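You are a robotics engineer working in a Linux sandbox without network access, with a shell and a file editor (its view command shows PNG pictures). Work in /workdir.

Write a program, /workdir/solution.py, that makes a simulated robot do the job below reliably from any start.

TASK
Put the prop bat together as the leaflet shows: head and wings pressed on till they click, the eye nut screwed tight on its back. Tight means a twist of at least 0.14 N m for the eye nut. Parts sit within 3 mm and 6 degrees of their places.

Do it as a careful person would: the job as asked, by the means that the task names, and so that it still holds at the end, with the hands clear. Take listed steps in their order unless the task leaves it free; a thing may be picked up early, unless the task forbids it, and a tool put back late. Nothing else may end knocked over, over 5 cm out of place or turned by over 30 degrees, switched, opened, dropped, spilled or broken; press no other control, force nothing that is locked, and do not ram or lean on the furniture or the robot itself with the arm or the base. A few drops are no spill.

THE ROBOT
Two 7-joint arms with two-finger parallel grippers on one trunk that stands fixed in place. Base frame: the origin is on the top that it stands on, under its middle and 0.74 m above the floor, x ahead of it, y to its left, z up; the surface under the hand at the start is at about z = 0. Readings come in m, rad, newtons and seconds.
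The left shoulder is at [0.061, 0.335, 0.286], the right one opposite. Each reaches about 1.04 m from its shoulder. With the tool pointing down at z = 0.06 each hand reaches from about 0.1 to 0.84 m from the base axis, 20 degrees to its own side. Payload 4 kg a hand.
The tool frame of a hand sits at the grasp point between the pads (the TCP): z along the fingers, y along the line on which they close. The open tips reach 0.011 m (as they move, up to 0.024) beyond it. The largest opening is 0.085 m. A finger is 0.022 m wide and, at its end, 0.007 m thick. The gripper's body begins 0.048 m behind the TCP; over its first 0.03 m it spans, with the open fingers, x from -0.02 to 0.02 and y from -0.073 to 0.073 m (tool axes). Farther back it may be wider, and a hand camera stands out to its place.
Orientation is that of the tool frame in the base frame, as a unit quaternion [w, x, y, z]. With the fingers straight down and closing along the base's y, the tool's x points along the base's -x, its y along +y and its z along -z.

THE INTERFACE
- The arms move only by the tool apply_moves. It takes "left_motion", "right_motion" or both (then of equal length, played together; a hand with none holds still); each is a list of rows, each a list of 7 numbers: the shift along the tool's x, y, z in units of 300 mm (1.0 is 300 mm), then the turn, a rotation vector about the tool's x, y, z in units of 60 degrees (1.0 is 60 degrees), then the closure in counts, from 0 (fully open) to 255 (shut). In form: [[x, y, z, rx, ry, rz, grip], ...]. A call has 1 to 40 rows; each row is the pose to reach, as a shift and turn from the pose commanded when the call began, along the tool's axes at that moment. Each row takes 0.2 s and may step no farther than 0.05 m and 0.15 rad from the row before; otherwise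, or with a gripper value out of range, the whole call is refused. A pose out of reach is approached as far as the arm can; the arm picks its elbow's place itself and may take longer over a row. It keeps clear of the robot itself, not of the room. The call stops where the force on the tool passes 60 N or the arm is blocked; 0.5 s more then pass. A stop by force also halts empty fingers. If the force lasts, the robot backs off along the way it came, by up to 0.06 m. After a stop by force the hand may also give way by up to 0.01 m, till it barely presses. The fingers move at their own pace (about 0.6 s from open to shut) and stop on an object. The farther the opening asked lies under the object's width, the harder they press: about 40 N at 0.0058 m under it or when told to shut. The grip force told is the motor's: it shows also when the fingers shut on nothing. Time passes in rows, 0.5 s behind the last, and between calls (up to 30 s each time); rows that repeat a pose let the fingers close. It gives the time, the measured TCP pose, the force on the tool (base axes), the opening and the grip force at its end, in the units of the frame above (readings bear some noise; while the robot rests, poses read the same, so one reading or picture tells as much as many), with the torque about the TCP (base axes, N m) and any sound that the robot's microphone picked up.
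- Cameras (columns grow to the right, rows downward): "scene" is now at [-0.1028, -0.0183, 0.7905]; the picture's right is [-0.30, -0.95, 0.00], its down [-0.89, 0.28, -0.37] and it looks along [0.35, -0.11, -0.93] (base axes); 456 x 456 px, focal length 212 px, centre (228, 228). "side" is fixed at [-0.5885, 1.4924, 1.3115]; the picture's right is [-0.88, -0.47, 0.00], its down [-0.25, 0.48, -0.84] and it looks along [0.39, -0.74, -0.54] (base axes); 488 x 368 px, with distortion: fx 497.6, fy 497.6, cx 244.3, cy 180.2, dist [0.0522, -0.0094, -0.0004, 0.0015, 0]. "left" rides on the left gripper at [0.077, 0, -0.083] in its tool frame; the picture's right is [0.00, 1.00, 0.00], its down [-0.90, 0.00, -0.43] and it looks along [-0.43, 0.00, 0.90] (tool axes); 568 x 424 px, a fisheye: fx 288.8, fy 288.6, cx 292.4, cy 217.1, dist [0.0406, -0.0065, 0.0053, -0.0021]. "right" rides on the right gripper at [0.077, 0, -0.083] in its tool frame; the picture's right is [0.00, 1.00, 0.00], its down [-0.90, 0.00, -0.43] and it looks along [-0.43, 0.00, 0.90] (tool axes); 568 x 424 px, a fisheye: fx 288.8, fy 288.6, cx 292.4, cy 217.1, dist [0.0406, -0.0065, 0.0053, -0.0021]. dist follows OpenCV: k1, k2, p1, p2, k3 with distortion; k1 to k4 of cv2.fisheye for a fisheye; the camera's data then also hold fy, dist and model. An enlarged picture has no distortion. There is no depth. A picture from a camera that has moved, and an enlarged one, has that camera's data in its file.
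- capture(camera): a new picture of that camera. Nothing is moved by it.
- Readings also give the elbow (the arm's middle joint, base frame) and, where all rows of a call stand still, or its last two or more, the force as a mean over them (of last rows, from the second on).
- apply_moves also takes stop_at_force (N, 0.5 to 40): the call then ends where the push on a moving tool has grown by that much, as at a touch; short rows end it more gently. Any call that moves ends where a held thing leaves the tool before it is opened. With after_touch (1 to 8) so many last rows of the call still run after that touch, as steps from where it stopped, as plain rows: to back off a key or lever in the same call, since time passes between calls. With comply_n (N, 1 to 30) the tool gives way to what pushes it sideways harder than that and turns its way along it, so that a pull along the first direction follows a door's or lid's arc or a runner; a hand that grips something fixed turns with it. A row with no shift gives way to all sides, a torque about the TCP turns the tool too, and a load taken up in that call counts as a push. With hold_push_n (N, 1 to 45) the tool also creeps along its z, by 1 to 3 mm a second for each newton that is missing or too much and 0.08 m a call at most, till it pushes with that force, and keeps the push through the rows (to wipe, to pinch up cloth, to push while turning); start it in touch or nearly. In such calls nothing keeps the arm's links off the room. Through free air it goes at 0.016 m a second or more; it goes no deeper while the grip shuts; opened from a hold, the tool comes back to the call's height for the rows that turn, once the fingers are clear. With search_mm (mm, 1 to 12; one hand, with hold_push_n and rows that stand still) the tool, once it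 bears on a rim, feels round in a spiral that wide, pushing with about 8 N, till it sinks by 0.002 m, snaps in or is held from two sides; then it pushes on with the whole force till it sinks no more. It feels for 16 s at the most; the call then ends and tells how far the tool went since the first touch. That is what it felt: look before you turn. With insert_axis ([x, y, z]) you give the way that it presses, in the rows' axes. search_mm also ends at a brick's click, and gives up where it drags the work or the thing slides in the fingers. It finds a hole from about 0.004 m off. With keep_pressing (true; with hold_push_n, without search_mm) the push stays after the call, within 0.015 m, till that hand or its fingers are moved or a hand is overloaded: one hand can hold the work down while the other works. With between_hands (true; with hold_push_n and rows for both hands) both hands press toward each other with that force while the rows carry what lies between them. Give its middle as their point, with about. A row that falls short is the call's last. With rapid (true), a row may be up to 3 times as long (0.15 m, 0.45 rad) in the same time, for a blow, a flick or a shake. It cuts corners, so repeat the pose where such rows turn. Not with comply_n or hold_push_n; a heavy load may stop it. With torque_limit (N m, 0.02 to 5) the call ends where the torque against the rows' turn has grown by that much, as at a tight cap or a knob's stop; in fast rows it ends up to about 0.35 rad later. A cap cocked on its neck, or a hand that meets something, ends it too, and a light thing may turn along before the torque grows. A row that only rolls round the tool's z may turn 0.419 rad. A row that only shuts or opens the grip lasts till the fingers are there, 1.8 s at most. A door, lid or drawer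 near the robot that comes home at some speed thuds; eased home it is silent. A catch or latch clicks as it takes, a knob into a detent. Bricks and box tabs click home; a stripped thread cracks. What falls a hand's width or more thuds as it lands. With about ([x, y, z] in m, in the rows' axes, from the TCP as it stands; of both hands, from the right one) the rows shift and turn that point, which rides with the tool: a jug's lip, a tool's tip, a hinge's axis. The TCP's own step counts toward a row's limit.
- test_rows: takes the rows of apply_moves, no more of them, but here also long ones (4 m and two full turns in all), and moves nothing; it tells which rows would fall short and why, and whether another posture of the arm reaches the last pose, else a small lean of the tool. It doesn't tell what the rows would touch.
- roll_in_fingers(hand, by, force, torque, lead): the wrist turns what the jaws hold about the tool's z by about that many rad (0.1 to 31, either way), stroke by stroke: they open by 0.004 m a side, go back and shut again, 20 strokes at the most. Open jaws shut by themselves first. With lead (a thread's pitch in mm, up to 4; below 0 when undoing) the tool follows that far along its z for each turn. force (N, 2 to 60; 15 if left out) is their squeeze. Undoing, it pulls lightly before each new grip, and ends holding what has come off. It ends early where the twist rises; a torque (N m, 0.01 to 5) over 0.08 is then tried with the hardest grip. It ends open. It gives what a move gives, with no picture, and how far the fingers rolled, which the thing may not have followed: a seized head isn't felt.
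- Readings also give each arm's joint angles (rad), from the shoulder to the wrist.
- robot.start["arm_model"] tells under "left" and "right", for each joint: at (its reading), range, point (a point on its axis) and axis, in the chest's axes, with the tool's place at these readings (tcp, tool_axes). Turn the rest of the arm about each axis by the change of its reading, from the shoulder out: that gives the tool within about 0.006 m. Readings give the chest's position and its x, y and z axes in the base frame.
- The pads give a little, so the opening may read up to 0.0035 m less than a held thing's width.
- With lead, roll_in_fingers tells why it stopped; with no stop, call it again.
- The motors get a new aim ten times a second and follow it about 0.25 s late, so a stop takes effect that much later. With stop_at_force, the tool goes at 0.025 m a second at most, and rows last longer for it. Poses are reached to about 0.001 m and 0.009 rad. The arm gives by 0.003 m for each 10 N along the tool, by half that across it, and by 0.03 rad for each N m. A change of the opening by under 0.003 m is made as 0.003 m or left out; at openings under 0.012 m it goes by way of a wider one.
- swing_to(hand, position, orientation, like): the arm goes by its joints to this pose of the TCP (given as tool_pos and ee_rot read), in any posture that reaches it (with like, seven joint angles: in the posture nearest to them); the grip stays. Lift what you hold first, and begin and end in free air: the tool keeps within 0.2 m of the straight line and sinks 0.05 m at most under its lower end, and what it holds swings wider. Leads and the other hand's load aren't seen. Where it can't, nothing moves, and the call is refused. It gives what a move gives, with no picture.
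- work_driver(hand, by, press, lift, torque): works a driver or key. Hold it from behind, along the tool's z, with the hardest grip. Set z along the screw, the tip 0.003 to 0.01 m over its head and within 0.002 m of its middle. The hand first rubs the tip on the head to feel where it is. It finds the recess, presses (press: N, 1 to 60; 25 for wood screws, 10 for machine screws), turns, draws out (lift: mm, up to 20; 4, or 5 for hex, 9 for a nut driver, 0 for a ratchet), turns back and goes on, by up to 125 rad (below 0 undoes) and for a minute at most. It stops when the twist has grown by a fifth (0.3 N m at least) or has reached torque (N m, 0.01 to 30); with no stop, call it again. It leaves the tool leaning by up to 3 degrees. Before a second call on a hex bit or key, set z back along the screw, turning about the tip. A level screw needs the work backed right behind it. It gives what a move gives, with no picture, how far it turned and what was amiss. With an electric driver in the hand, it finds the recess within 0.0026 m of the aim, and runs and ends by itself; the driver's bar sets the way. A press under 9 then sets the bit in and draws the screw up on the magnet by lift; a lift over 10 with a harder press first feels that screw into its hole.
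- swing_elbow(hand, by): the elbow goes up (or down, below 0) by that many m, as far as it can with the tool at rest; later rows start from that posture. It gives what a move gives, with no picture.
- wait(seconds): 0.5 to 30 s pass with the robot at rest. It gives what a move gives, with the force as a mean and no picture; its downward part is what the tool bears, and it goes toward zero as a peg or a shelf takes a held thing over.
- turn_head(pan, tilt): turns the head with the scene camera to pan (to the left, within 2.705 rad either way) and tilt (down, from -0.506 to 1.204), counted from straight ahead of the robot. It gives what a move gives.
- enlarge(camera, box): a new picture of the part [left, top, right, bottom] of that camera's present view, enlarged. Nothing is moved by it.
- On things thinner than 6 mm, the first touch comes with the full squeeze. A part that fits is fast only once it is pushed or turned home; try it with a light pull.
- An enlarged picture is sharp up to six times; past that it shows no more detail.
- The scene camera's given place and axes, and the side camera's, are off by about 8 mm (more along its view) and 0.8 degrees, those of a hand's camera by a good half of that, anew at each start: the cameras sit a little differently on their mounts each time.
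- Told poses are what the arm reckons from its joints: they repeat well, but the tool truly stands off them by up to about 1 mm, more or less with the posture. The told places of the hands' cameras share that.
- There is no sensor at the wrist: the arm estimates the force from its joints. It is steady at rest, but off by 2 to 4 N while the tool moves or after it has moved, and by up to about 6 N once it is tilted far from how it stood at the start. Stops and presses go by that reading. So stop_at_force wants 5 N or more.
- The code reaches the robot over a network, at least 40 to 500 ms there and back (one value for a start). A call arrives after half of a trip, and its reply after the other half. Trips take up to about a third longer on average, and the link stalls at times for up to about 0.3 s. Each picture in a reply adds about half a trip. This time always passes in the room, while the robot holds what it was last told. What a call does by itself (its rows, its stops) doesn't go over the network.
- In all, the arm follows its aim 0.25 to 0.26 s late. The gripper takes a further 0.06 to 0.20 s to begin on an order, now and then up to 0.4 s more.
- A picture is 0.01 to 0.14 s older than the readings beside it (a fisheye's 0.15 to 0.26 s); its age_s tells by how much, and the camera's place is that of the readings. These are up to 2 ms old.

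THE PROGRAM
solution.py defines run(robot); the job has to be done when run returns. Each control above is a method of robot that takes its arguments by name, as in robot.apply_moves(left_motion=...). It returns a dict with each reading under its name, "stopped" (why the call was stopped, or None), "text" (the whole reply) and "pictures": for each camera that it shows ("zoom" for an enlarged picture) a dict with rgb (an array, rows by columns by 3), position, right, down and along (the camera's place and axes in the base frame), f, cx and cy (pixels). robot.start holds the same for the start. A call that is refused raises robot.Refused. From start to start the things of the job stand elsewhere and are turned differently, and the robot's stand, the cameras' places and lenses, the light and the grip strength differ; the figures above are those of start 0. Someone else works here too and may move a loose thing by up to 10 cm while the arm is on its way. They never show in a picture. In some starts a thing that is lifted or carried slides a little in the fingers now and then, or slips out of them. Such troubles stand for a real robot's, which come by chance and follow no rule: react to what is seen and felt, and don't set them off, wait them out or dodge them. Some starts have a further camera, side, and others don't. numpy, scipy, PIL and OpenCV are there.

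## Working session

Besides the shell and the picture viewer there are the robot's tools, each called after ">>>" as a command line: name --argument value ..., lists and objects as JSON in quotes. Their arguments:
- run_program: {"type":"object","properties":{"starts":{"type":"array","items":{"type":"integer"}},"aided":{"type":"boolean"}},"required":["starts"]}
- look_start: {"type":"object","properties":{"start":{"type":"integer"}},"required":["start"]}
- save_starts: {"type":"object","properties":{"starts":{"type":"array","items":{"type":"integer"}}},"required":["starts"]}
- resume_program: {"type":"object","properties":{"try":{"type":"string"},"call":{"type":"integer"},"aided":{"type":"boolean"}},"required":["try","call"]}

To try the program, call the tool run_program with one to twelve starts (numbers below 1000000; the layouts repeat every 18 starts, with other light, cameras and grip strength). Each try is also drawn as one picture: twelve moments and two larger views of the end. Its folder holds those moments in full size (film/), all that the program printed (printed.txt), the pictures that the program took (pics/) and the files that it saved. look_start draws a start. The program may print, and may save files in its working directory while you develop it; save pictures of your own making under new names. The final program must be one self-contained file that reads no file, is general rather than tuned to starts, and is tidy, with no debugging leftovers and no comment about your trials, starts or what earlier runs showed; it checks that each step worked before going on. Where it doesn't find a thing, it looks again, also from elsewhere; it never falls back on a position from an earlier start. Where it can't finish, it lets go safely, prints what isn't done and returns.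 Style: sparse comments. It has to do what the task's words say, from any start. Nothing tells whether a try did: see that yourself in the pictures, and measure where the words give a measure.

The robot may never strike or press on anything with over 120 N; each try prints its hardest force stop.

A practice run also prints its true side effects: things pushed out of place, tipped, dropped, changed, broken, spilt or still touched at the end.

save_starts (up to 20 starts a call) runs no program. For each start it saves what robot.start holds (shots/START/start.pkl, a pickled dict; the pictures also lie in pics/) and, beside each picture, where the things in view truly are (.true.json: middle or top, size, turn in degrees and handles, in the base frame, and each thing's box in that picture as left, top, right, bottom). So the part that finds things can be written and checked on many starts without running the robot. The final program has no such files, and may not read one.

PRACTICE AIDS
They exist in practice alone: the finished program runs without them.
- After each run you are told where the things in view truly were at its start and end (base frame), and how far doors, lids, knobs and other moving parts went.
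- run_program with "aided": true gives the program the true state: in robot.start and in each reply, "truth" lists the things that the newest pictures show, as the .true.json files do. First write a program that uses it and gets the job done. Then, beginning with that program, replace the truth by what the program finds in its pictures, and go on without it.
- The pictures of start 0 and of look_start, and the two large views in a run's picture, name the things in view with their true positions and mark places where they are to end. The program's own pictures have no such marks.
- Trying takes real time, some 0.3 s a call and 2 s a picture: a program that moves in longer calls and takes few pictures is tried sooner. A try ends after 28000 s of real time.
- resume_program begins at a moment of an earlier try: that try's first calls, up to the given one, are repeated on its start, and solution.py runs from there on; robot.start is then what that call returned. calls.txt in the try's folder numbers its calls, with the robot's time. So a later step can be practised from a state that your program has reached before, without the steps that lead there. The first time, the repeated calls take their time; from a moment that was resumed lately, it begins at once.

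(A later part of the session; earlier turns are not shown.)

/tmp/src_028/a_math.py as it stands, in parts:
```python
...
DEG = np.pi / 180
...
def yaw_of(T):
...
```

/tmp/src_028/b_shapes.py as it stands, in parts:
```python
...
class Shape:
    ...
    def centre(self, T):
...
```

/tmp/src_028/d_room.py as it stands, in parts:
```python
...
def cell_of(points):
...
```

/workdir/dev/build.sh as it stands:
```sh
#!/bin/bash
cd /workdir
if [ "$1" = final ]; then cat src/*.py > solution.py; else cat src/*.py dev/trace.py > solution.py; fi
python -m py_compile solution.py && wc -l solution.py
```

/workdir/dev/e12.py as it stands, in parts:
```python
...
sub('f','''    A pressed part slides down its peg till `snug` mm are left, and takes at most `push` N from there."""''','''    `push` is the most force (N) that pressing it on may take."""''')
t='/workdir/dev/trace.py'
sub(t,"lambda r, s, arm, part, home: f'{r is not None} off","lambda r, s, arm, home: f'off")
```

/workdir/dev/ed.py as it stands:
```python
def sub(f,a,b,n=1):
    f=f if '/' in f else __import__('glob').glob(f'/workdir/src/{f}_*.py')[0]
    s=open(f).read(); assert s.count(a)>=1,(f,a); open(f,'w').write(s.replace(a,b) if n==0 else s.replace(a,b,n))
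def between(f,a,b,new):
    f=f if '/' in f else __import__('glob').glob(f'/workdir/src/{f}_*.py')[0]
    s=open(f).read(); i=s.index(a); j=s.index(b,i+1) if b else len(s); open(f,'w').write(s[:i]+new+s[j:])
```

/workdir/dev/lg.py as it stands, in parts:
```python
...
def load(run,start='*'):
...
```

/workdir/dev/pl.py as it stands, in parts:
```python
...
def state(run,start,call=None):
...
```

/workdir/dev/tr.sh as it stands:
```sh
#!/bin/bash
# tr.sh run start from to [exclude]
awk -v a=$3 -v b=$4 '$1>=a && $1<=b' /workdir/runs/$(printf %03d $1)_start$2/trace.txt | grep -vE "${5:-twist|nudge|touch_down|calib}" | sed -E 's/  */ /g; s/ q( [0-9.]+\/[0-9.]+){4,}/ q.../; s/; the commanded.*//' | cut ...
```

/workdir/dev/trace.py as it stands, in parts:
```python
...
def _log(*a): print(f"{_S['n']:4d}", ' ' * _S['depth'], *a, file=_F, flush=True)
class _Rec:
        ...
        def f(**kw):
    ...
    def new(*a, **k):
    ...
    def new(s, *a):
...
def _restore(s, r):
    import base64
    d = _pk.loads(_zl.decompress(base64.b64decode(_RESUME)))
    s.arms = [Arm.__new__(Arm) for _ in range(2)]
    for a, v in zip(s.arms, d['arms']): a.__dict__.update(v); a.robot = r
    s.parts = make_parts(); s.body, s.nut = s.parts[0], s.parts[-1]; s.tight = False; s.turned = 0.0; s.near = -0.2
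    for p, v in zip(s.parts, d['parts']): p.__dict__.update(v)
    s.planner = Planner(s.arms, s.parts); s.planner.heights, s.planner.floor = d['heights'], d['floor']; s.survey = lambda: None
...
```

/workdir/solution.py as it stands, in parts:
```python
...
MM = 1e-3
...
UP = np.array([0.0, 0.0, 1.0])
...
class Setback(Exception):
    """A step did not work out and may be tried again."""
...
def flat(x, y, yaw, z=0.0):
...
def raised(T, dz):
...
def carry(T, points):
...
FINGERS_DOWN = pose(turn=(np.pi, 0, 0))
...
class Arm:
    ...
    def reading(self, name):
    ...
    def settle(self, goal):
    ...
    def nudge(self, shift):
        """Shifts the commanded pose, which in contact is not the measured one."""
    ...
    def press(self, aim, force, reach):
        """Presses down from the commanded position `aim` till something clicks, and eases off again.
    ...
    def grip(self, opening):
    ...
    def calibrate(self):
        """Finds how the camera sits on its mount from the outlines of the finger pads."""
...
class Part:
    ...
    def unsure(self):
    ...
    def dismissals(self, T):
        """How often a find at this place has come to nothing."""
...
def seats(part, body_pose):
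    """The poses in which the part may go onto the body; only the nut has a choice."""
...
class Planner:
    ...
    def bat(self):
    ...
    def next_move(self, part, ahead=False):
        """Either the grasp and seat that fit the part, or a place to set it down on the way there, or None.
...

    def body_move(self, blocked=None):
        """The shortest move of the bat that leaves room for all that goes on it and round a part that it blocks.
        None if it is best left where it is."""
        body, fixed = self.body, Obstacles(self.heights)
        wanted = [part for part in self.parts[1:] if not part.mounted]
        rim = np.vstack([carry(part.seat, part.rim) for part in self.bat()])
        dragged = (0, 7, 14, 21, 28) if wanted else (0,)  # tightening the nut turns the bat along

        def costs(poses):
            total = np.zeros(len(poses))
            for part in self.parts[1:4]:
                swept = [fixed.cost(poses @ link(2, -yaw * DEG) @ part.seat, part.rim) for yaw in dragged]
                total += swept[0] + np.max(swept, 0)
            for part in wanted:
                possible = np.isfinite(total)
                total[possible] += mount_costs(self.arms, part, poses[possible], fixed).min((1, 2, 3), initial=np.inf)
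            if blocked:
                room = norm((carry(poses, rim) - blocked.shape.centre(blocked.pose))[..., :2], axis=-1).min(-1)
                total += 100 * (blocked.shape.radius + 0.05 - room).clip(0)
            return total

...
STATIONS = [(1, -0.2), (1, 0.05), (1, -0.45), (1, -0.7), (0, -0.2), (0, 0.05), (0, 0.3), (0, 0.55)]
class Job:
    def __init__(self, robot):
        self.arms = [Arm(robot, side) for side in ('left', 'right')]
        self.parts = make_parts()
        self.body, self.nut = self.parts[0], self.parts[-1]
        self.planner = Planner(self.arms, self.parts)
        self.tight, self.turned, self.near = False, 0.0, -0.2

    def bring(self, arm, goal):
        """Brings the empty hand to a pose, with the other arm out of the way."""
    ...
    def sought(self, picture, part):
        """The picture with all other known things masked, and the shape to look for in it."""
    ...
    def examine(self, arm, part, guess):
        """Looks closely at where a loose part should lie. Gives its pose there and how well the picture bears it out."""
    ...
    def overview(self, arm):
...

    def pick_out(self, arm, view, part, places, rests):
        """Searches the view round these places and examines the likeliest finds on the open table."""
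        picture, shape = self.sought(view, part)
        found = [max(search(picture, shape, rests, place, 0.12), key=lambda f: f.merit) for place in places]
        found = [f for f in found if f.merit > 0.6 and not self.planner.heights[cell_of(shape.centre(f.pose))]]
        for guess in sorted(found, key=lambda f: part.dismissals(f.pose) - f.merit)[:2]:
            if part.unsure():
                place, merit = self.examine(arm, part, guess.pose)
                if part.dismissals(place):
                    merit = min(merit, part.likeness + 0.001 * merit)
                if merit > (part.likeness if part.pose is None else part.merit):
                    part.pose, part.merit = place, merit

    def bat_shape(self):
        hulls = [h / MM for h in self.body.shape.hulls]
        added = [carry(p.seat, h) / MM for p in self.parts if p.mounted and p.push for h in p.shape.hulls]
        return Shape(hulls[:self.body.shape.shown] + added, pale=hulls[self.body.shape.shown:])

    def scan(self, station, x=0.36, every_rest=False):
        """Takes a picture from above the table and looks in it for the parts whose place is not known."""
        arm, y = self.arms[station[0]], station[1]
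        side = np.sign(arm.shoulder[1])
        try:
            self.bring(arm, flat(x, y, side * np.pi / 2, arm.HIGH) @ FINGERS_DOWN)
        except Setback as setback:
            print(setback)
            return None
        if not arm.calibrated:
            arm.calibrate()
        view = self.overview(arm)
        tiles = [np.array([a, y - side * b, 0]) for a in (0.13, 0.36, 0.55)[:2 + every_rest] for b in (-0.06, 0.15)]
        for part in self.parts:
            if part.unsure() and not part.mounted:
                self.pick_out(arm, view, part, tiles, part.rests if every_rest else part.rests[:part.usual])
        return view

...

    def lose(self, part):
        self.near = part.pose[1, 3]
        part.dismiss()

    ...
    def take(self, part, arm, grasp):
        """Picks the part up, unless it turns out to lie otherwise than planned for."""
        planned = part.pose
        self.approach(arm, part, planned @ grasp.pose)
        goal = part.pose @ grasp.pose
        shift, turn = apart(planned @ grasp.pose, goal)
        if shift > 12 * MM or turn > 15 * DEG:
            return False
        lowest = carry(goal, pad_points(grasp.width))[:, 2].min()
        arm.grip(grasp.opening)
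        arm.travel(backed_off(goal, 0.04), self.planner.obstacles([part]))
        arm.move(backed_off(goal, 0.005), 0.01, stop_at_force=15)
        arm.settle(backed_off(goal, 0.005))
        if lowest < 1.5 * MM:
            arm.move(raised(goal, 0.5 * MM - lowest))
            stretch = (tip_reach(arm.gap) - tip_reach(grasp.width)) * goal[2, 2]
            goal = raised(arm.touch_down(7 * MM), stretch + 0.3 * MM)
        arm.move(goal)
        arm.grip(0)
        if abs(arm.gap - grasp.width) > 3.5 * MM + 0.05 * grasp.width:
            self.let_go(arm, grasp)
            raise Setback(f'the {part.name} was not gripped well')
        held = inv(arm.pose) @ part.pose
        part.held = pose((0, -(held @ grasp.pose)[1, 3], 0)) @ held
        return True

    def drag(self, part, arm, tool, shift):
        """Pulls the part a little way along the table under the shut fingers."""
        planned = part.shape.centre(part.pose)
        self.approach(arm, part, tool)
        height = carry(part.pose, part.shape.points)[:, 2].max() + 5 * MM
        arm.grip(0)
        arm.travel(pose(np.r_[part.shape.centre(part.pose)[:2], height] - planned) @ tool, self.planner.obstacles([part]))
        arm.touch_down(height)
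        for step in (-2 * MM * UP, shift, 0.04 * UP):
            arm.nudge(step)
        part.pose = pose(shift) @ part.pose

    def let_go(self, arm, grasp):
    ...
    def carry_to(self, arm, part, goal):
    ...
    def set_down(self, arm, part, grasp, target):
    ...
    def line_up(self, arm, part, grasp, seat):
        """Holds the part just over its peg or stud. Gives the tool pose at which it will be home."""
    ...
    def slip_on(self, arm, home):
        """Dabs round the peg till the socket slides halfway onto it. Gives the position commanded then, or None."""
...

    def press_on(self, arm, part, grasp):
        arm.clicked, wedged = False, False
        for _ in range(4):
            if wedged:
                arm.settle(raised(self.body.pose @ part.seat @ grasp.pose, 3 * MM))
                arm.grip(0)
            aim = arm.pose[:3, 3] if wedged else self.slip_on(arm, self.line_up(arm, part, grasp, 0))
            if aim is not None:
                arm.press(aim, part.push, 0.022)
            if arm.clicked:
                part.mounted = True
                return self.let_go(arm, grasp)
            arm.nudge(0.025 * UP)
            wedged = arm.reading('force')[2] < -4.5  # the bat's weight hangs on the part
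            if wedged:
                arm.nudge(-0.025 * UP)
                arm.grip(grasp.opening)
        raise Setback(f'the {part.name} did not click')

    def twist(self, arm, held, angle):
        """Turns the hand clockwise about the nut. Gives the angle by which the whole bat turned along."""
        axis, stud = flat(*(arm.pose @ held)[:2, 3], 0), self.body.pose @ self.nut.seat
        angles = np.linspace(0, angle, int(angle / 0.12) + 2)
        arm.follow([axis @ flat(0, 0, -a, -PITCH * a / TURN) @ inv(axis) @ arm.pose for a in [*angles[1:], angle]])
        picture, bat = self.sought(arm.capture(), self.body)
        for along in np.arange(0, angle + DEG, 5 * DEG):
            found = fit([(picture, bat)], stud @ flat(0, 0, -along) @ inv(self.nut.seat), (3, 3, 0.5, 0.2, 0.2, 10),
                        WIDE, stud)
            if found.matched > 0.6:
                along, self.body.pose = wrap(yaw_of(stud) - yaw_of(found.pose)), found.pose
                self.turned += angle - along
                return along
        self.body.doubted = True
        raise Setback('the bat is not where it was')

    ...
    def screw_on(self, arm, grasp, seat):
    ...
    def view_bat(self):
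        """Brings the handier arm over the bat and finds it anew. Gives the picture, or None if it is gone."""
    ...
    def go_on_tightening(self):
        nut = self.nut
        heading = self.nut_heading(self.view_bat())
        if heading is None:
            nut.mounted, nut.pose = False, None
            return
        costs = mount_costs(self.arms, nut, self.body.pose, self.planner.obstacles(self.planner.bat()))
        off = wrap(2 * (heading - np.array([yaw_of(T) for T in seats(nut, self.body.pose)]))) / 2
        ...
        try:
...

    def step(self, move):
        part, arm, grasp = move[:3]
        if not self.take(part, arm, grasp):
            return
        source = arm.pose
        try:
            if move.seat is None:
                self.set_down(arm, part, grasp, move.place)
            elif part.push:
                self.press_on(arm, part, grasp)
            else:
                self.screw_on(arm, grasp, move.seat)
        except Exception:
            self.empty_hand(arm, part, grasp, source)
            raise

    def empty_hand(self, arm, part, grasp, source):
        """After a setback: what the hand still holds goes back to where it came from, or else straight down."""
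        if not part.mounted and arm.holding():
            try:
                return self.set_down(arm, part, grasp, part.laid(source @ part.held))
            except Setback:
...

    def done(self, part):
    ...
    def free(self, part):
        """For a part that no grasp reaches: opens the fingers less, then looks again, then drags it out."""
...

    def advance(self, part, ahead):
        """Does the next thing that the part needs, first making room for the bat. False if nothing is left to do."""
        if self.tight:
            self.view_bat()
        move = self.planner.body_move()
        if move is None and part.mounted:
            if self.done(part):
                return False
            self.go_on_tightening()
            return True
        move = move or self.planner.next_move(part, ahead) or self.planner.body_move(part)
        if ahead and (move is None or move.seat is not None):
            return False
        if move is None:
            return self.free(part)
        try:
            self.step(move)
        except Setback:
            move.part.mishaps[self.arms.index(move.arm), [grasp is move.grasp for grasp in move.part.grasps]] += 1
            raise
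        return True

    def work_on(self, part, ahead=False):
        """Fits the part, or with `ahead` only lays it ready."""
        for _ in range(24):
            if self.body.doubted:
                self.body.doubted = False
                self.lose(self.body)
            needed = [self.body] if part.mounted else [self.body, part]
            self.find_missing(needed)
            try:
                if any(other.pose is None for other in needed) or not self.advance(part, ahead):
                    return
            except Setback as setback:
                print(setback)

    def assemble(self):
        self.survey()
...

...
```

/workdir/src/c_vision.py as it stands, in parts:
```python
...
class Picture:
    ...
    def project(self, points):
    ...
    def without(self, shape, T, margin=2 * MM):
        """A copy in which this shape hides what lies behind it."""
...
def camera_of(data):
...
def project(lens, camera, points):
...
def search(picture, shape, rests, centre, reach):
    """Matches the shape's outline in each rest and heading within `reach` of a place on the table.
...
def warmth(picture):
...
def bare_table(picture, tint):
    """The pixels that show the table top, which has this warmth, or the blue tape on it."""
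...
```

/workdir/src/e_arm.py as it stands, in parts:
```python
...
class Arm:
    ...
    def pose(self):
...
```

View /tmp/a.png

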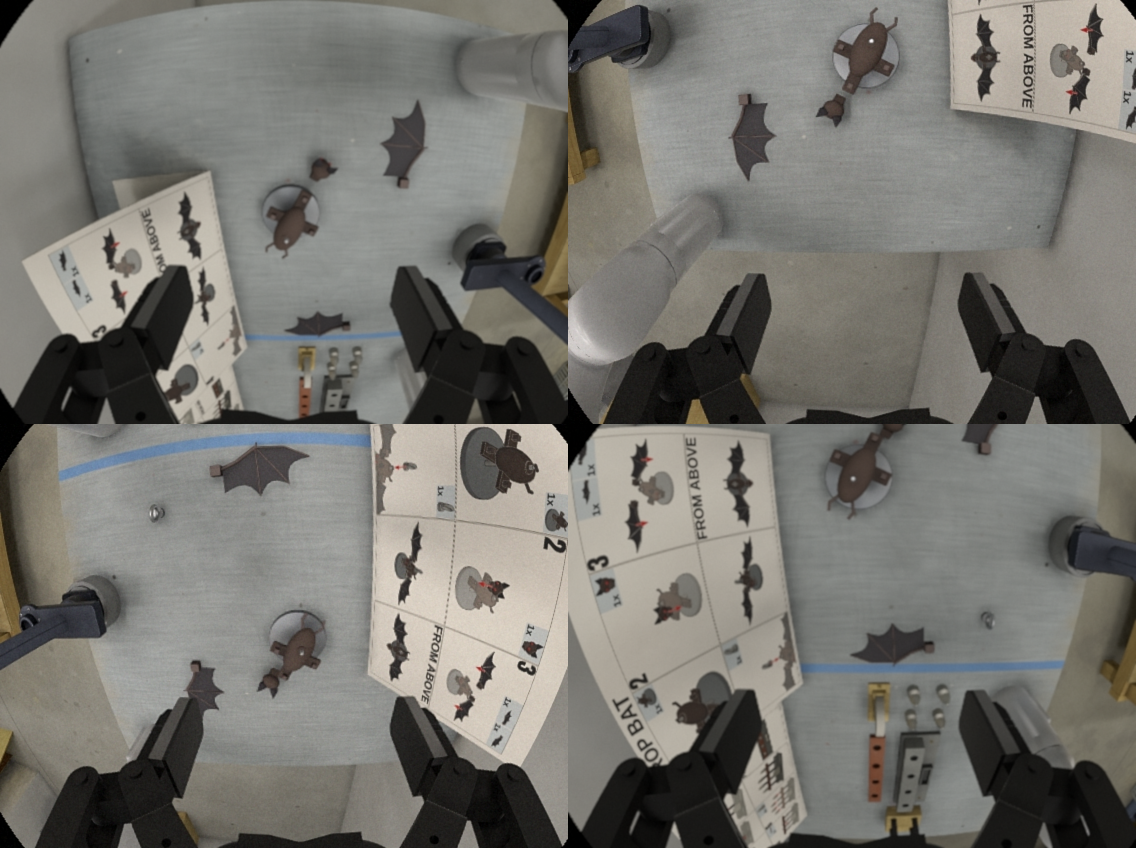

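```bash
cd /workdir/dev && cat ns.py | head -40; python - <<'E'
from pl import *
import json
from PIL import Image
P=state(30,7)
for p in P.parts: print(p.name, None if p.pose is None else (p.pose[:3,3], yaw_of(p.pose)/DEG))
print(P.heights[cell_of(np.array([0.316,-0.156,0]))])
for n in ('473_right','479_left','483_left'):
    d=json.load(open(f'../runs/030_start7/pics/{n}.json')); d['rgb']=np.array(Image.open(f'../runs/030_start7/pics/{n}.png').convert('RGB'))
    view=Picture(d,camera_of(d))
    tint=np.median(warmth(view)[20:220,200:400]); view.ground=bare_table(view,tint)
    pic=view
    for p in P.parts:
        if p.name!='head': pic=pic.without(p.shape,p.pose)
    head=P.parts[1]
    uv=pic.project(np.array([[0.316,-0.156,0.019]]))[0]; print(n,uv,pic.hidden[int(uv[1]),int(uv[0])])
    print([ (round(f.merit,2), None if f.pose is None else np.round(head.shape.centre(f.pose)[:2],3).tolist()) for f in search(pic,head.shape,head.rests,np.array([0.36,-0.14,0]),0.12)])
E
```

```text
import sys,glob
sys.path.insert(0,'/workdir/dev')
from lg import *
for _f in sorted(glob.glob('/workdir/src/*.py')): exec(compile(open(_f).read(),_f,'exec'))
np.set_printoptions(precision=2,suppress=True,linewidth=200)
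def toolpose(o,side):
    w,x,y,z=o[side+'_ee_rot']; return pose(o[side+'_tool_pos'],Rotation.from_quat([x,y,z,w]).as_rotvec())
def shots(run,start):
    st,L=load(run,start); last=st; out=[]
    for n,kw,o in L:
        if 'left_tool_pos' in o: last=o
        if n in('capture','enlarge'):
            s=kw['camera']; out.append(dict(kind=n,side=s,box=kw.get('box'),data=list(o['pictures'].values())[0],tool=toolpose(last,s),gap=last[s+'_finger_gap'],truth=o.get('truth')))
    return st,out
MID={'bat head':[5.3,0,24.7],'eye nut':[0,0,18.7],'bat body':[-1.6,0,42],'left bat wing':[-4.3,63.5,7.7],'right bat wing':[-4.3,-63.5,7.7]}
def truepose(t):
    T=flat(0,0,t['yaw']*DEG)@pose(turn=(t['tilt']*DEG,0,0)); T[:3,3]=np.array(t['centre'])-T[:3,:3]@MID[t['name']]*MM; return T
def draw(pic,shape,T,im=None,col=(0,255,0)):
    im=pic.data['rgb'].copy() if im is None else im
    for u in outline(pic,shape,T)[1]:
        x,y=np.round(u).astype(int)
        if 0<=y<im.shape[0] and 0<=x<im.shape[1]: im[y:y+1+(im.shape[0]>450),x:x+1+(im.shape[0]>450)]=col if not pic.hidden[y,x] else (255,0,0)
    return im
def mapim(h,floor=None):
    im=cv2.applyColorMap(np.clip(h/0.3*255,0,255).astype(np.uint8),cv2.COLORMAP_JET)[:,:,::-1].copy(); im[h==0]=(90,90,90)
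    if floor is not None: im[floor&(h==0)]=230
    return np.ascontiguousarray(im[::-1,::-1])
RUNS=[(17,18)]+[(18,s) for s in (19,20,21,22,23,24,25,26,27,30,31,32)]
[77, 108, 117, 245, 265, 301]
body (array([ 0.35, -0.1 ,  0.  ]), np.float64(-120.00000000000001))
head (array([0.35, 0.02, 0.  ]), np.float64(59.99999999999999))
left wing (array([ 0.18, -0.13,  0.  ]), np.float64(179.7586024092749))
right wing (array([0.24, 0.19, 0.  ]), np.float64(93.3275431551257))
eye nut (array([0.15, 0.14, 0.  ]), np.float64(-90.00000000000001))
0.0
473_right [320.85 168.01] False
[(0.58, [0.318, -0.156]), (0.46, [0.321, -0.169]), (0.46, [0.319, -0.166]), (0.44, [0.311, -0.162]), (0.44, [0.31, -0.159]), (0.47, [0.315, -0.156]), (0.38, [0.316, -0.165]), (0.44, [0.318, -0.158]), (0.43, [0.319, -0.166]), (0.55, [0.314, -0.156]), (0.45, [0.312, -0.151]), (0.4, [0.322, -0.166]), (0.65, [0.315, -0.162])]
479_left [261.56 111.07] True
[(0.51, [0.321, -0.158]), (0.44, [0.385, -0.037]), (0.46, [0.386, -0.035]), (0.41, [0.321, -0.165]), (0.37, [0.322, -0.155]), (0.4, [0.322, -0.163]), (0.34, [0.383, -0.035]), (0.41, [0.322, -0.159]), (0.36, [0.319, -0.16]), (0.5, [0.323, -0.154]), (0.52, [0.321, -0.155]), (0.52, [0.319, -0.152]), (0.58, [0.318, -0.158])]
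483_left [266.7  258.47] True
[(0.47, [0.391, -0.042]), (0.48, [0.386, -0.045]), (0.39, [0.391, -0.037]), (0.44, [0.385, -0.043]), (0.4, [0.385, -0.041]), (0.39, [0.386, -0.045]), (0.41, [0.393, -0.05]), (0.47, [0.387, -0.041]), (0.44, [0.389, -0.042]), (0.42, [0.39, -0.045]), (0.41, [0.397, -0.05]), (0.39, [0.39, -0.045]), (0.48, [0.398, -0.049])]
```

```bash
cd /workdir/dev && cat > /tmp/e.py <<'E'
from ed import *
# lost parts: look for the bat again, accept weaker candidates in the second round, then move the bat aside
between('h','    def pick_out(','    def bat_shape(','''    def pick_out(self, arm, view, part, places, effort):
        """Searches the view round these places and examines the likeliest finds on the open table."""
        picture, shape = self.sought(view, part)
        rests = part.rests if effort else part.rests[:part.usual]
        found = [max(search(picture, shape, rests, place, 0.12), key=lambda f: f.merit) for place in places]
        found = [f for f in found if f.merit > (0.6, 0.6, 0.45)[effort]
                 and not self.planner.heights[cell_of(shape.centre(f.pose))]]
        for guess in sorted(found, key=lambda f: part.dismissals(f.pose) - f.merit)[:2]:
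            if part.unsure():
                place, merit = self.examine(arm, part, guess.pose)
                if part.dismissals(place):
                    merit = min(merit, part.likeness + 0.001 * merit)
                if merit > (part.likeness if part.pose is None else part.merit):
                    part.pose, part.merit = place, merit

''')
between('h','    def scan(','    def lose(','''    def scan(self, station, effort=0):
        """Takes a picture from above the table and looks in it for the parts whose place is in doubt."""
        arm, y = self.arms[station[0]], station[1]
        side = np.sign(arm.shoulder[1])
        try:
            self.bring(arm, flat((0.36, 0.36, 0.27)[effort], y, side * np.pi / 2, arm.HIGH) @ FINGERS_DOWN)
        except Setback as setback:
            print(setback)
            return None
        if not arm.calibrated:
            arm.calibrate()
        view = self.overview(arm)
        tiles = [np.array([a, y - side * b, 0]) for a in (0.13, 0.36, 0.55)[:2 + effort] for b in (-0.06, 0.15)]
        for part in self.parts:
            if part.unsure() and not part.mounted:
                self.pick_out(arm, view, part, tiles, effort)
        return view

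    def find_missing(self, parts):
        """Looks from one station after another, then from a second row of them. True if all are found."""
        for effort in (1, 2):
            if all(part.pose is not None for part in parts):
                break
            for other in self.parts[:1] if effort == 1 else self.parts:
                other.merit = min(other.merit, other.likeness)  # it may have been moved, too
            for station in sorted(STATIONS, key=lambda s: abs(s[1] + 0.1 * s[0] - 0.05 - self.near)):
                self.scan(station, effort)
                if all(part.pose is not None and not part.dismissals(part.pose) for part in parts):
                    break
        return all(part.pose is not None for part in parts)

''')
sub('g','''    def body_move(self, blocked=None):
        """The shortest move of the bat that leaves room for all that goes on it and round a part that it blocks.
        None if it is best left where it is."""''','''    def body_move(self, blocked=None):
        """The shortest move of the bat that leaves room for all that goes on it and round a part that it blocks
        or may hide. None if it is best left where it is."""''')
sub('g','''                room = norm((carry(poses, rim) - blocked.shape.centre(blocked.pose))[..., :2], axis=-1).min(-1)''',
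'''                place = body.pose[:3, 3] if blocked.pose is None else blocked.shape.centre(blocked.pose)
                room = norm((carry(poses, rim) - place)[..., :2], axis=-1).min(-1)''')
between('h','    def advance(','    def assemble(','''    def advance(self, part, ahead):
        """Does the next thing that the part needs, first making room for the bat. False if nothing is left to do."""
        if self.tight:
            self.view_bat()
        if part.mounted or self.find_missing([part]):
            move = self.planner.body_move()
            if move is None and part.mounted:
                return not self.done(part) and self.go_on_tightening()
            move = move or self.planner.next_move(part, ahead) or self.planner.body_move(part)
            if ahead and (move is None or move.seat is not None):
                return False
            if move is None:
                return self.free(part)
        else:
            self.searches += 1
            move = self.planner.body_move(part)
            if move is None or self.searches > 2:
                return False
        self.step(move)
        return True

    def work_on(self, part, ahead=False):
        """Fits the part, or with `ahead` only lays it ready."""
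        for _ in range(24):
            if self.body.doubted:
                self.body.doubted = False
                self.lose(self.body)
            try:
                if not self.find_missing([self.body]) or not self.advance(part, ahead):
                    return
            except Setback as setback:
                print(setback)

''')
sub('h','''        if heading is None:
            nut.mounted, nut.pose = False, None
            return
''','''        if heading is None:
            nut.mounted, nut.pose = False, None
            raise Setback('the eye nut is not on the stud')
''')
sub('h','''                return not self.done(part) and self.go_on_tightening()
''','''                if self.done(part):
                    return False
                self.go_on_tightening()
                return True
''')
sub('h','self.tight, self.turned, self.near = False, 0.0, -0.2','self.tight, self.turned, self.near, self.searches = False, 0.0, -0.2, 0')
between('h','    def step(','    def empty_hand(','''    def step(self, move):
        """Carries out a planned move. After a setback, its grasp is less favoured and the hand is emptied."""
        part, arm, grasp = move[:3]
        source = None
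        try:
            if not self.take(part, arm, grasp):
                return
            source = arm.pose
            if move.seat is None:
                self.set_down(arm, part, grasp, move.place)
            elif part.push:
                self.press_on(arm, part, grasp)
            else:
                self.screw_on(arm, grasp, move.seat)
        except Exception:
            part.mishaps[self.arms.index(arm), [other is grasp for other in part.grasps]] += 1
            if source is not None:
                self.empty_hand(arm, part, grasp, source)
            raise

''')
sub('h','''        arm.move(goal)
        arm.grip(0)
        if abs(arm.gap - grasp.width) > 3.5 * MM + 0.05 * grasp.width:
            self.let_go(arm, grasp)
            raise Setback(f'the {part.name} was not gripped well')
''','''        arm.move(goal)
        self.close_on(arm, part, grasp)
''')
sub('h','''    def drag(self''','''    def close_on(self, arm, part, grasp):
        arm.grip(0)
        if abs(arm.gap - grasp.width) > 3.5 * MM + 0.05 * grasp.width:
            self.let_go(arm, grasp)
            raise Setback(f'the {part.name} was not gripped well')

    def drag(self''')
between('h','    def press_on(','    def twist(','''    def press_on(self, arm, part, grasp):
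        arm.clicked, wedged = False, False
        for _ in range(4):
            if wedged:
                arm.settle(raised(self.body.pose @ part.seat @ grasp.pose, 3 * MM))
                self.close_on(arm, part, grasp)
                aim = arm.pose[:3, 3]
            else:
                home = self.line_up(arm, part, grasp, 0)
                idle, aim = arm.reading('force')[2], self.slip_on(arm, home)
            if aim is not None:
                arm.press(aim, part.push, 0.022)
            if arm.clicked:
                part.mounted = True
                return self.let_go(arm, grasp)
            arm.nudge(0.025 * UP)
            wedged = arm.reading('force')[2] < idle - 5  # the bat's weight hangs on the part
            if wedged:
                arm.nudge(-0.025 * UP)
                arm.grip(grasp.opening)
        raise Setback(f'the {part.name} did not click')

''')
sub('/workdir/dev/trace.py','s.near = -0.2','s.near = -0.2; s.searches = 0')
E
python - < /tmp/e.py
cat > x_test2.py <<'E'

# forced slip-outs near the bat
_rng = np.random.default_rng(int(_time.time() * 1000) % 100000)
_lu = Job.line_up
def _drop(s, arm, part, grasp, seat):
    k = _S.setdefault('drops', {}); k[part.name] = k.get(part.name, 0) + 1
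    if k[part.name] <= 2:
        home = seats(part, s.body.pose)[seat] @ inv(part.held)
        off = np.r_[_rng.uniform(-0.05, 0.05, 2), 0.06]
        s.carry_to(arm, part, pose(off) @ home)
        _log('DROP', part.name, off / MM); arm.grip(grasp.opening); arm.grip(0)
        raise Setback('dropped')
    return _lu(s, arm, part, grasp, seat)
Job.line_up = _drop
def _stop(s, *a): s.tight = True; s.let_go(*a[:2])
Job.tighten = _stop
E
./build.sh && cat x_test2.py >> ../solution.py; cd ..; python - <<'E'
import re,glob
# where did natural slip-outs happen?
for d in sorted(glob.glob('runs/02[2-9]_start*')):
    try: L=open(d+'/trace.txt').read().split('\n'); M={int(l.split()[0]):l for l in open(d+'/moves.txt')}
    except: continue
    step=''
    for l in L:
        if re.search(r'^\s*\d+\s+step ',l): step=re.sub(r' +',' ',l)[:40]
        if 'EVENT' in l and 'left the' in l:
            n=int(l.split()[0]); print(d[5:],step,'|',re.sub(r' +',' ',M.get(n,''))[:50], 'thud' in l)
E
```

```text
1728 solution.py
022_start3  225 step left wing left g0 seat 0 | 244 apply l 13 p [ 286.4 -191.3 78.5] F [ 0.1 -1.1 False
022_start5  154 step head right g0 seat 0 | 177 apply r 16 p [ 364.3 -165.3 136.9] F [ 1.9 -0. False
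024_start10  246 step right wing left g0 seat 0 | 265 apply l 19 p [ 282.2 -103.7 78. ] F [-0.8 0. - False
024_start10  315 step eye nut left g10 seat 11 | 332 apply l 3 p [430.1 22.5 60.7] F [-2.2 -0.1 -1. False
024_start10  343 step eye nut left g11 seat 0 | 364 apply l 19 p [387.5 9.9 128.7] F [-0.4 1. -1.7 False
024_start10  418 step eye nut right g10 seat 0 | 439 apply r 3 p [426.8 -22.2 60. ] F [-0.2 0.9 -0. False
024_start10  462 step eye nut right g10 seat 0 | 483 apply r 9 p [290.5 15.3 140.2] F [ 0. 0.8 -1.6 False
024_start3  155 step head left g1 seat 0 | 179 apply l 19 p [287.2 -58.1 143.3] F [0.8 1.8 0. False
024_start3  358 step left wing left g0 seat 0 | 378 apply l 3 p [ 278.2 -225.8 53.3] F [-0.1 0.7 - False
024_start3  466 step right wing right g0 seat 0 | 488 apply r 3 p [320. 46.2 55.9] F [-0.4 0.1 -3. ] False
024_start5  77 step head right g5 > [230. 20. 0.] y | 101 apply r 16 p [229. 29.2 58.1] F [ 0.1 0.7 -0.4 False
025_start11  340 step right wing left g2 seat 0 | 360 apply l 3 p [ 145.3 -161. 55. ] F [ 0.6 1. -1. False
025_start15  110 step eye nut right g1 > [430. 100.  | 138 apply r 3 p [ 333.5 -293. 50.1] F [ 0.8 0.8 -2 False
025_start15  150 step eye nut right g3 > [430. 100.  | 177 apply r 19 p [ 335.6 -298. 152.8] F [ 0.4 -0.5 False
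025_start15  314 step left wing left g0 seat 0 | 336 apply l 19 p [345.5 -87.5 159.3] F [-1.1 1.8 0 True
025_start15  455 step right wing right g0 seat 0 | 478 apply r 13 p [256.5 77.6 88.4] F [ 0.4 -1.6 0. False
025_start15  530 step right wing right g2 seat 0 | 556 apply r 8 p [280.8 25.2 65.8] F [-0.5 0.5 0.1] False
025_start16  242 step left wing left g0 seat 0 | 263 apply l 19 p [299. -62. 121.6] F [ 1.4 -0.8 -1 True
025_start4  155 step eye nut right g8 > [ 470. -340 | 185 apply r 17 p [ 273.1 -357.3 52.8] F [-0.7 -2.  False
025_start4  234 step eye nut right g1 > [ 590. -340 | 263 apply r 19 p [ 515.4 -368.7 51.9] F [ 0.9 -0.2 False
025_start4  318 step head right g1 seat 0 | 339 apply r 16 p [377.3 -59.5 94. ] F [ 0.7 -2.1 0 False
025_start4  517 step eye nut right g10 seat 0 | 538 apply r 19 p [ 565. -297.1 210.5] F [ 3.1 -1.7 True
028_start15  315 step body left g0 > [230. -40. 0.]  | 339 apply l 9 p [287.3 -18.1 120.6] F [0.7 0.7 0.  False
028_start16  86 step head right g4 > [230. 140. 0.]  | 109 apply r 19 p [245.1 143.4 60.9] F [ 1.1 -0.5 0 False
028_start16  344 step right wing right g1 seat 0 | 368 apply r 19 p [231.1 64.6 124.8] F [ 1.8 -1.1 0 True
028_start5  328 step eye nut right g11 seat 6 | 347 apply r 12 p [402.2 -64.2 115.1] F [1.3 0.9 0. False
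028_start5  359 step eye nut left g7 > [390. -20. 9 | 381 apply l 3 p [397.2 -53.2 49.1] F [ 1. 2. -0.6] False
029_start11  82 step eye nut right g3 > [ 590. -300. | 110 apply r 15 p [ 589.4 -321.4 54.2] F [ 0.6 -0.8 False
029_start11  384 step right wing left g0 seat 0 | 408 apply l 19 p [ 163.4 -134.1 160.3] F [ 1.7 1.2 False
029_start11  460 step eye nut right g10 seat 9 | 484 apply r 19 p [ 508.4 -221.5 210.4] F [ 1. -0.9 True
029_start11  503 step eye nut left g1 > [ 470. -220. | 531 apply l 3 p [ 449.4 -220.1 55.8] F [-1. -1.1 1 False
029_start15  52 step head left g5 > [270. 100. 0.] y | 73 apply l 19 p [265. 100. 55.6] F [-1.9 2.2 0. ]  False
029_start15  113 step head right g114 > [310. 100. 0 | 134 apply r 19 p [299.9 111.6 63.8] F [-0.8 -0.9 - False
029_start15  217 step eye nut right g1 > [ 390. -140 | 247 apply r 19 p [ 326.8 -285.8 209.9] F [ 1.3 -0. True
```

>>> run_program --starts '[1,7,9,14]' --aided true

```text
start 1: the program ran to its end; ended at 1556 s after 717 calls; force stops 0; side effects: none; picture: runs/031_start1/film.png
truly, at the start (base frame, m): bat body middle [0.272, 0.119, 0.042], turned 90.0 degrees; bat head middle [0.348, -0.105, 0.016], turned 25.0 degrees; left bat wing middle [0.191, -0.168, 0.008], turned 129.0 degrees; right bat wing middle [0.361, -0.257, 0.008], turned 91.0 degrees; eye nut middle [0.425, -0.127, 0.006], turned -87.0 degrees; bat leaflet middle [0.605, 0.06, 0.133], turned -89.0 degrees; small headstone middle [0.33, 0.315, 0.044], turned -90.0 degrees
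truly, at the end (base frame, m): bat body middle [0.208, 0.079, 0.042], turned 60.0 degrees; bat head middle [0.237, 0.127, 0.077], turned 60.0 degrees; left bat wing middle [0.142, 0.122, 0.008], turned -80.0 degrees; right bat wing middle [0.361, -0.257, 0.008], turned 91.0 degrees; eye nut middle [0.47, -0.22, 0.018], turned 90.0 degrees; tall picket middle [0.278, 0.753, 0.089], turned -90.0 degrees; tall picket middle [0.278, 0.697, 0.089], turned -90.0 degrees; short picket middle [0.222, 0.697, 0.074], turned -90.0 degrees
dropped
the head is not where it was
dropped
dropped
Not done: left wing, right wing, eye nut

start 7: the program ran to its end; ended at 1502 s after 869 calls; force stops 0; side effects: none; picture: runs/031_start7/film.png
truly, at the start (base frame, m): bat body middle [0.351, -0.086, 0.042], turned -83.0 degrees; bat head middle [0.372, 0.059, 0.016], turned 174.0 degrees; left bat wing middle [0.186, -0.155, 0.008], turned -180.0 degrees; right bat wing middle [0.348, 0.193, 0.008], turned 92.0 degrees; eye nut middle [0.301, 0.077, 0.006], turned 175.0 degrees; small headstone middle [0.33, 0.315, 0.044], turned -90.0 degrees; bat leaflet middle [0.578, 0.067, 0.133], turned -87.0 degrees; finial middle [0.267, 0.287, 0.024], turned 90.0 degrees; finial middle [0.267, 0.345, 0.024], turned 90.0 degrees; finial middle [0.211, 0.287, 0.024], turned 90.0 degrees; finial middle [0.211, 0.345, 0.024], turned 90.0 degrees; fence leaflet middle [0.613, 0.52, 0.133], turned -90.0 degrees; fence cross rail middle [0.33, 0.52, 0.006], turned -90.0 degrees
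truly, at the end (base frame, m): bat body middle [0.45, -0.258, 0.042], turned -120.0 degrees; bat head middle [0.423, -0.307, 0.077], turned -120.0 degrees; left bat wing middle [0.53, -0.309, 0.066], turned -119.0 degrees; right bat wing middle [0.351, -0.296, 0.007], turned 92.0 degrees; eye nut middle [0.11, 0.14, 0.018], turned -90.0 degrees; tall picket middle [0.278, 0.753, 0.089], turned -90.0 degrees; tall picket middle [0.278, 0.697, 0.089], turned -90.0 degrees; short picket middle [0.222, 0.753, 0.074], turned -90.0 degrees; short picket middle [0.222, 0.697, 0.074], turned -90.0 degrees
dropped
dropped
dropped
dropped
the right arm was held up
dropped
Not done: right wing, eye nut

start 9: the program ran to its end; ended at 1477 s after 845 calls; force stops 0; side effects: none; picture: runs/031_start9/film.png
truly, at the start (base frame, m): bat body middle [0.277, 0.16, 0.042], turned 34.0 degrees; bat head middle [0.358, -0.043, 0.016], turned -77.0 degrees; left bat wing middle [0.163, -0.174, 0.008], turned -178.0 degrees; right bat wing middle [0.415, -0.159, 0.008], turned 1.0 degrees; eye nut middle [0.289, -0.273, 0.006], turned -6.0 degrees; bat leaflet middle [0.626, -0.155, 0.133], turned -91.0 degrees; small headstone middle [0.33, 0.315, 0.044], turned -90.0 degrees; finial middle [0.267, 0.287, 0.024], turned 90.0 degrees
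truly, at the end (base frame, m): bat body middle [0.408, 0.061, 0.042], turned -20.0 degrees; bat head middle [0.461, 0.042, 0.077], turned -20.0 degrees; left bat wing middle [0.094, 0.165, 0.002], turned 164.0 degrees; right bat wing middle [0.419, -0.163, 0.008], turned 1.0 degrees; eye nut middle [0.272, 0.178, 0.018], turned -121.0 degrees; tall picket middle [0.278, 0.697, 0.089], turned -90.0 degrees
the body was not gripped well
the body is not where it was
dropped
dropped
dropped
Not done: left wing, right wing, eye nut

start 14: the program ran to its end; ended at 1241 s after 739 calls; force stops 0; side effects: none; picture: runs/031_start14/film.png
truly, at the start (base frame, m): bat body middle [0.171, 0.148, 0.042], turned 174.0 degrees; bat head middle [0.375, 0.145, 0.016], turned -93.0 degrees; left bat wing middle [0.086, -0.189, 0.008], turned -174.0 degrees; right bat wing middle [0.412, 0.008, 0.008], turned 50.0 degrees; eye nut middle [0.132, -0.013, 0.006], turned -120.0 degrees; small headstone middle [0.33, 0.265, 0.044], turned -90.0 degrees; fence leaflet middle [0.614, 0.47, 0.133], turned -90.0 degrees; finial middle [0.267, 0.295, 0.024], turned 90.0 degrees; finial middle [0.267, 0.237, 0.024], turned 90.0 degrees; bat leaflet middle [0.624, -0.066, 0.133], turned -92.0 degrees; fence cross rail middle [0.33, 0.47, 0.006], turned -90.0 degrees; finial middle [0.211, 0.295, 0.024], turned 90.0 degrees; finial middle [0.211, 0.237, 0.024], turned 90.0 degrees; tall picket middle [0.278, 0.647, 0.089], turned -90.0 degrees
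truly, at the end (base frame, m): bat body middle [0.171, 0.161, 0.042], turned -100.0 degrees; bat head middle [0.161, 0.106, 0.077], turned -99.0 degrees; left bat wing middle [0.263, 0.139, 0.066], turned -100.0 degrees; right bat wing middle [0.098, 0.129, 0.045], turned -71.0 degrees; eye nut middle [0.349, -0.062, 0.018], turned 145.0 degrees; tall picket middle [0.278, 0.703, 0.089], turned -90.0 degrees; tall picket middle [0.278, 0.647, 0.089], turned -90.0 degrees; short picket middle [0.222, 0.703, 0.074], turned -90.0 degrees; short picket middle [0.222, 0.647, 0.074], turned -90.0 degrees
dropped
dropped
dropped
dropped
dropped
dropped
Not done: right wing, eye nut
```

```bash
cd /workdir && for s in 1 7 9 14; do echo "## $s"; n=$(grep DROP runs/031_start$s/trace.txt | tail -1 | awk '{print $1}'); dev/tr.sh 31 $s $n 2000 'twist|nudge|touch_down|calib|scan' | grep -v 'examine -> body' | head -14; done; python - <<'E'
from PIL import Image
import glob,os
W=Image.new('RGB',(568*2,424*2))
for k,s in enumerate((1,7,9,14)):
    fs=sorted(glob.glob(f'runs/031_start{s}/film/*')); print(fs[-4:])
E
```

```text
## 1
 360 DROP left wing [26.9 45.9 60. ]
 364 SETBACK in press_on dropped
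 416 examine -> left wing 0.13 [244.1 149.3 0. ] y105 t0 pic 58 q... err [-17.2 -11.2 -26.3] yaw -127.1 tilt 0.0/129
 417 examine -> eye nut 0.29 [217.3 169.4 9.9] y-89 t102 pic 59 q... err [-270.9 389. -12. ] yaw -178.6 tilt 102.0/0
 424 examine -> left wing 0.21 [239.4 261.1 -0. ] y-8 t0 pic 62 q... err [ 42.5 184.6 -26.3] yaw 120.5 tilt 0.1/129
 425 examine -> right wing 0.16 [272. 269. -0.] y-152 t0 pic 63 q... err [-115.4 583.9 -0.3] yaw 117.4 tilt 0.0/0
 426 examine -> right wing 0.14 [241.8 84.5 0. ] y-129 t0 pic 64 q... err [-166.2 384.4 -0.3] yaw 140.5 tilt 0.0/0
 432 examine -> eye nut 0.19 [210.7 162.2 -0. ] y37 t0 pic 66 q... err [-259.3 382.2 0.7] yaw -52.6 tilt 0.0/0
 437 examine -> eye nut 0.30 [205.2 325.4 9.9] y163 t102 pic 68 q... err [-259.6 562.9 -12. ] yaw 73.4 tilt 102.0/0
 443 examine -> right wing 0.90 [ 298.2 -255.2 0.3] y92 t0 pic 70 q 0.90/1.00 err [ 0.7 -0.7 0.3] yaw 0.6 tilt 0.3/0
 444 examine -> eye nut 0.83 [ 470.3 -222.3 0. ] y90 t0 pic 71 q 0.30/1.00 0.26/1.00 0.83/1.00 err [ 0.3 -2.3 0.7] yaw -0.5 tilt 0.0/0
 455 examine -> left wing 0.17 [ 538. -420.9 0.1] y105 t0 pic 74 q... err [ 276.8 -581.6 -26.3] yaw -126.9 tilt 0.1/129
 456 examine -> left wing 0.16 [ 340. -451. 0.] y80 t0 pic 75 q... err [ 75.8 -584.3 -26.2] yaw -151.9 tilt 0.0/129
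 460 step body right g1 > [330. -40. 0.] y60 t0
## 7
 770 DROP right wing [ -4.7 -35.6 60. ]
 774 SETBACK in press_on dropped
 787 examine -> right wing 0.30 [ 408. -321.7 0.1] y-113 t0 pic 113 q... err [0.4 3.4 0.7] yaw 154.6 tilt 0.0/166
 825 examine -> right wing 0.28 [ 296.4 -250. 0. ] y49 t0 pic 123 q... err [-9.3 1.2 0.8] yaw -42.8 tilt 0.0/166
 826 examine -> eye nut 0.24 [ 303.3 -280.8 -0. ] y102 t0 pic 124 q... err [ 193.3 -420.8 0.7] yaw -167.9 tilt 0.0/0
 827 examine -> eye nut 0.47 [ 365. -261.3 -0. ] y-34 t0 pic 125 q... err [ 255. -401.3 0.7] yaw 56.2 tilt 0.1/0
 833 examine -> right wing 0.13 [ 531.3 -420.8 0. ] y-72 t0 pic 127 q... err [ 118.5 -140.3 0.7] yaw -164.0 tilt 0.0/166
 834 examine -> right wing 0.21 [ 418. -306.8 0. ] y-105 t0 pic 128 q... err [6.7 9.6 0.7] yaw 163.2 tilt 0.0/166
 835 examine -> eye nut 0.10 [ 432.9 -440.5 -0. ] y59 t0 pic 129 q... err [ 322.9 -580.5 0.7] yaw 149.0 tilt 0.1/0
 836 examine -> eye nut 0.10 [ 195.6 -416.2 0. ] y-2 t0 pic 130 q... err [ 85.6 -556.2 0.7] yaw 88.4 tilt 0.0/0
 841 examine -> right wing 0.17 [ 294.2 -248.4 0. ] y50 t0 pic 132 q... err [-11.2 3.1 0.8] yaw -42.4 tilt 0.0/166
 842 examine -> eye nut 0.40 [ 292.7 -276.8 -0. ] y25 t0 pic 133 q... err [ 182.7 -416.8 0.7] yaw 114.9 tilt 0.1/0
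 848 examine -> eye nut 0.87 [111. 139.2 -0. ] y90 t0 pic 135 q 0.87/1.00 err [ 1. -0.8 0.7] yaw 179.8 tilt 0.0/0
 854 examine -> right wing 0.13 [ 155.6 -452. -0. ] y101 t0 pic 137 q... err [-132.3 -148.1 0.7] yaw 9.0 tilt 0.0/166
## 9
 502 DROP left wing [-6.5 -1.9 60. ]
 506 SETBACK in press_on dropped
 546 examine -> left wing 0.20 [ 528.2 -454.7 0. ] y75 t0 pic 61 q... err [ 371.8 -607. 5.7] yaw -89.4 tilt 0.0/172
 556 examine -> left wing 0.19 [ 94. 102.3 -0. ] y7 t0 pic 65 q... err [-12.4 -0.3 5.6] yaw -156.6 tilt 0.1/172
 557 examine -> left wing 0.08 [319.7 311.2 0. ] y81 t0 pic 66 q... err [162.4 152. 5.7] yaw -83.0 tilt 0.1/172
 558 examine -> right wing 0.45 [ 70.7 105.7 0.1] y166 t0 pic 67 q... err [-328.9 329.4 -0.2] yaw 165.2 tilt 0.1/0
 559 examine -> right wing 0.19 [376. -80.6 -0. ] y32 t0 pic 68 q... err [-13.2 26.1 -0.3] yaw 30.8 tilt 0.0/0
 560 examine -> eye nut 0.92 [269.1 179.5 0. ] y-120 t0 pic 69 q 0.92/1.00 err [-2.9 1.5 0.7] yaw 0.8 tilt 0.1/0
 566 examine -> left wing 0.23 [ 93.9 219.2 0. ] y175 t0 pic 71 q... err [-0.9 -9.5 5.7] yaw 11.4 tilt 0.0/172
 567 examine -> left wing 0.14 [322.3 437.5 -0. ] y-175 t0 pic 72 q... err [237.8 209.5 5.7] yaw 20.7 tilt 0.0/172
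 568 examine -> right wing 0.44 [ 73.7 106.7 0.2] y165 t0 pic 73 q... err [-324.8 329.9 -0.2] yaw 164.1 tilt 0.1/0
 569 examine -> right wing 0.14 [502.7 459.3 -0. ] y-2 t0 pic 74 q... err [ 77.1 559. -0.3] yaw -3.1 tilt 0.0/0
 574 examine -> left wing 0.19 [ 91.1 218. -0.1] y177 t0 pic 76 q... err [ -2.2 -10.6 5.7] yaw 12.8 tilt 0.1/172
 575 examine -> right wing 0.95 [423.6 -98.2 -0. ] y1 t0 pic 77 q 0.95/1.00 err [ 1.8 1.3 -0.1] yaw 0.4 tilt 0.3/0
## 14
 642 DROP right wing [ 40.4 -32.4 60. ]
 646 SETBACK in press_on dropped
 697 examine -> right wing 0.20 [140.1 187.1 0. ] y-55 t0 pic 79 q... err [-12.5 25.4 -37.3] yaw 15.7 tilt 0.0/35
 698 examine -> right wing 0.14 [223.1 370. 0.1] y18 t0 pic 80 q... err [140.2 179.1 -37.3] yaw 88.6 tilt 0.0/35
 699 examine -> eye nut 0.22 [ 60. 133.3 -0. ] y-61 t0 pic 81 q... err [-289. 195.3 0.7] yaw 154.1 tilt 0.0/0
 700 examine -> eye nut 0.31 [64.3 93.3 -0. ] y-33 t0 pic 82 q... err [-284.7 155.3 0.7] yaw -178.2 tilt 0.0/0
 706 examine -> eye nut 0.94 [347.5 -61.4 0.1] y-35 t0 pic 84 q 0.94/1.00 err [-1.5 0.5 0.8] yaw -180.0 tilt 0.1/0
 725 examine -> right wing 0.19 [214.3 662.6 -0. ] y25 t0 pic 89 q... err [139.1 474.2 -37.3] yaw 95.9 tilt 0.0/35
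 726 examine -> right wing 0.16 [216.3 668.1 -0.1] y24 t0 pic 90 q... err [140.1 479.3 -37.4] yaw 94.9 tilt 0.0/35
 732 examine -> right wing 0.09 [ 382.6 -475.5 0. ] y89 t0 pic 92 q... err [ 348. -610.3 -37.3] yaw 159.6 tilt 0.0/35
 733 examine -> right wing 0.09 [ 389.9 -477.6 0. ] y94 t0 pic 93 q... err [ 355.6 -606.2 -37.3] yaw 165.2 tilt 0.0/35
 738 examine -> right wing 0.19 [ 76.3 -481.8 0. ] y89 t0 pic 95 q... err [ 41.7 -616.3 -37.3] yaw 159.9 tilt 0.0/35
 739 END [('head', True), ('left wing', True), ('right wing', False), ('eye nut', False)] False cpu 100 pics 95
['runs/031_start1/film/08_903s.png', 'runs/031_start1/film/09_1117s.png', 'runs/031_start1/film/10_1315s.png', 'runs/031_start1/film/11_1556s.png']
['runs/031_start7/film/08_882s.png', 'runs/031_start7/film/09_1094s.png', 'runs/031_start7/film/10_1278s.png', 'runs/031_start7/film/11_1502s.png']
['runs/031_start9/film/08_877s.png', 'runs/031_start9/film/09_1097s.png', 'runs/031_start9/film/10_1281s.png', 'runs/031_start9/film/11_1477s.png']
['runs/031_start14/film/08_732s.png', 'runs/031_start14/film/09_912s.png', 'runs/031_start14/film/10_1069s.png', 'runs/031_start14/film/11_1241s.png']
```

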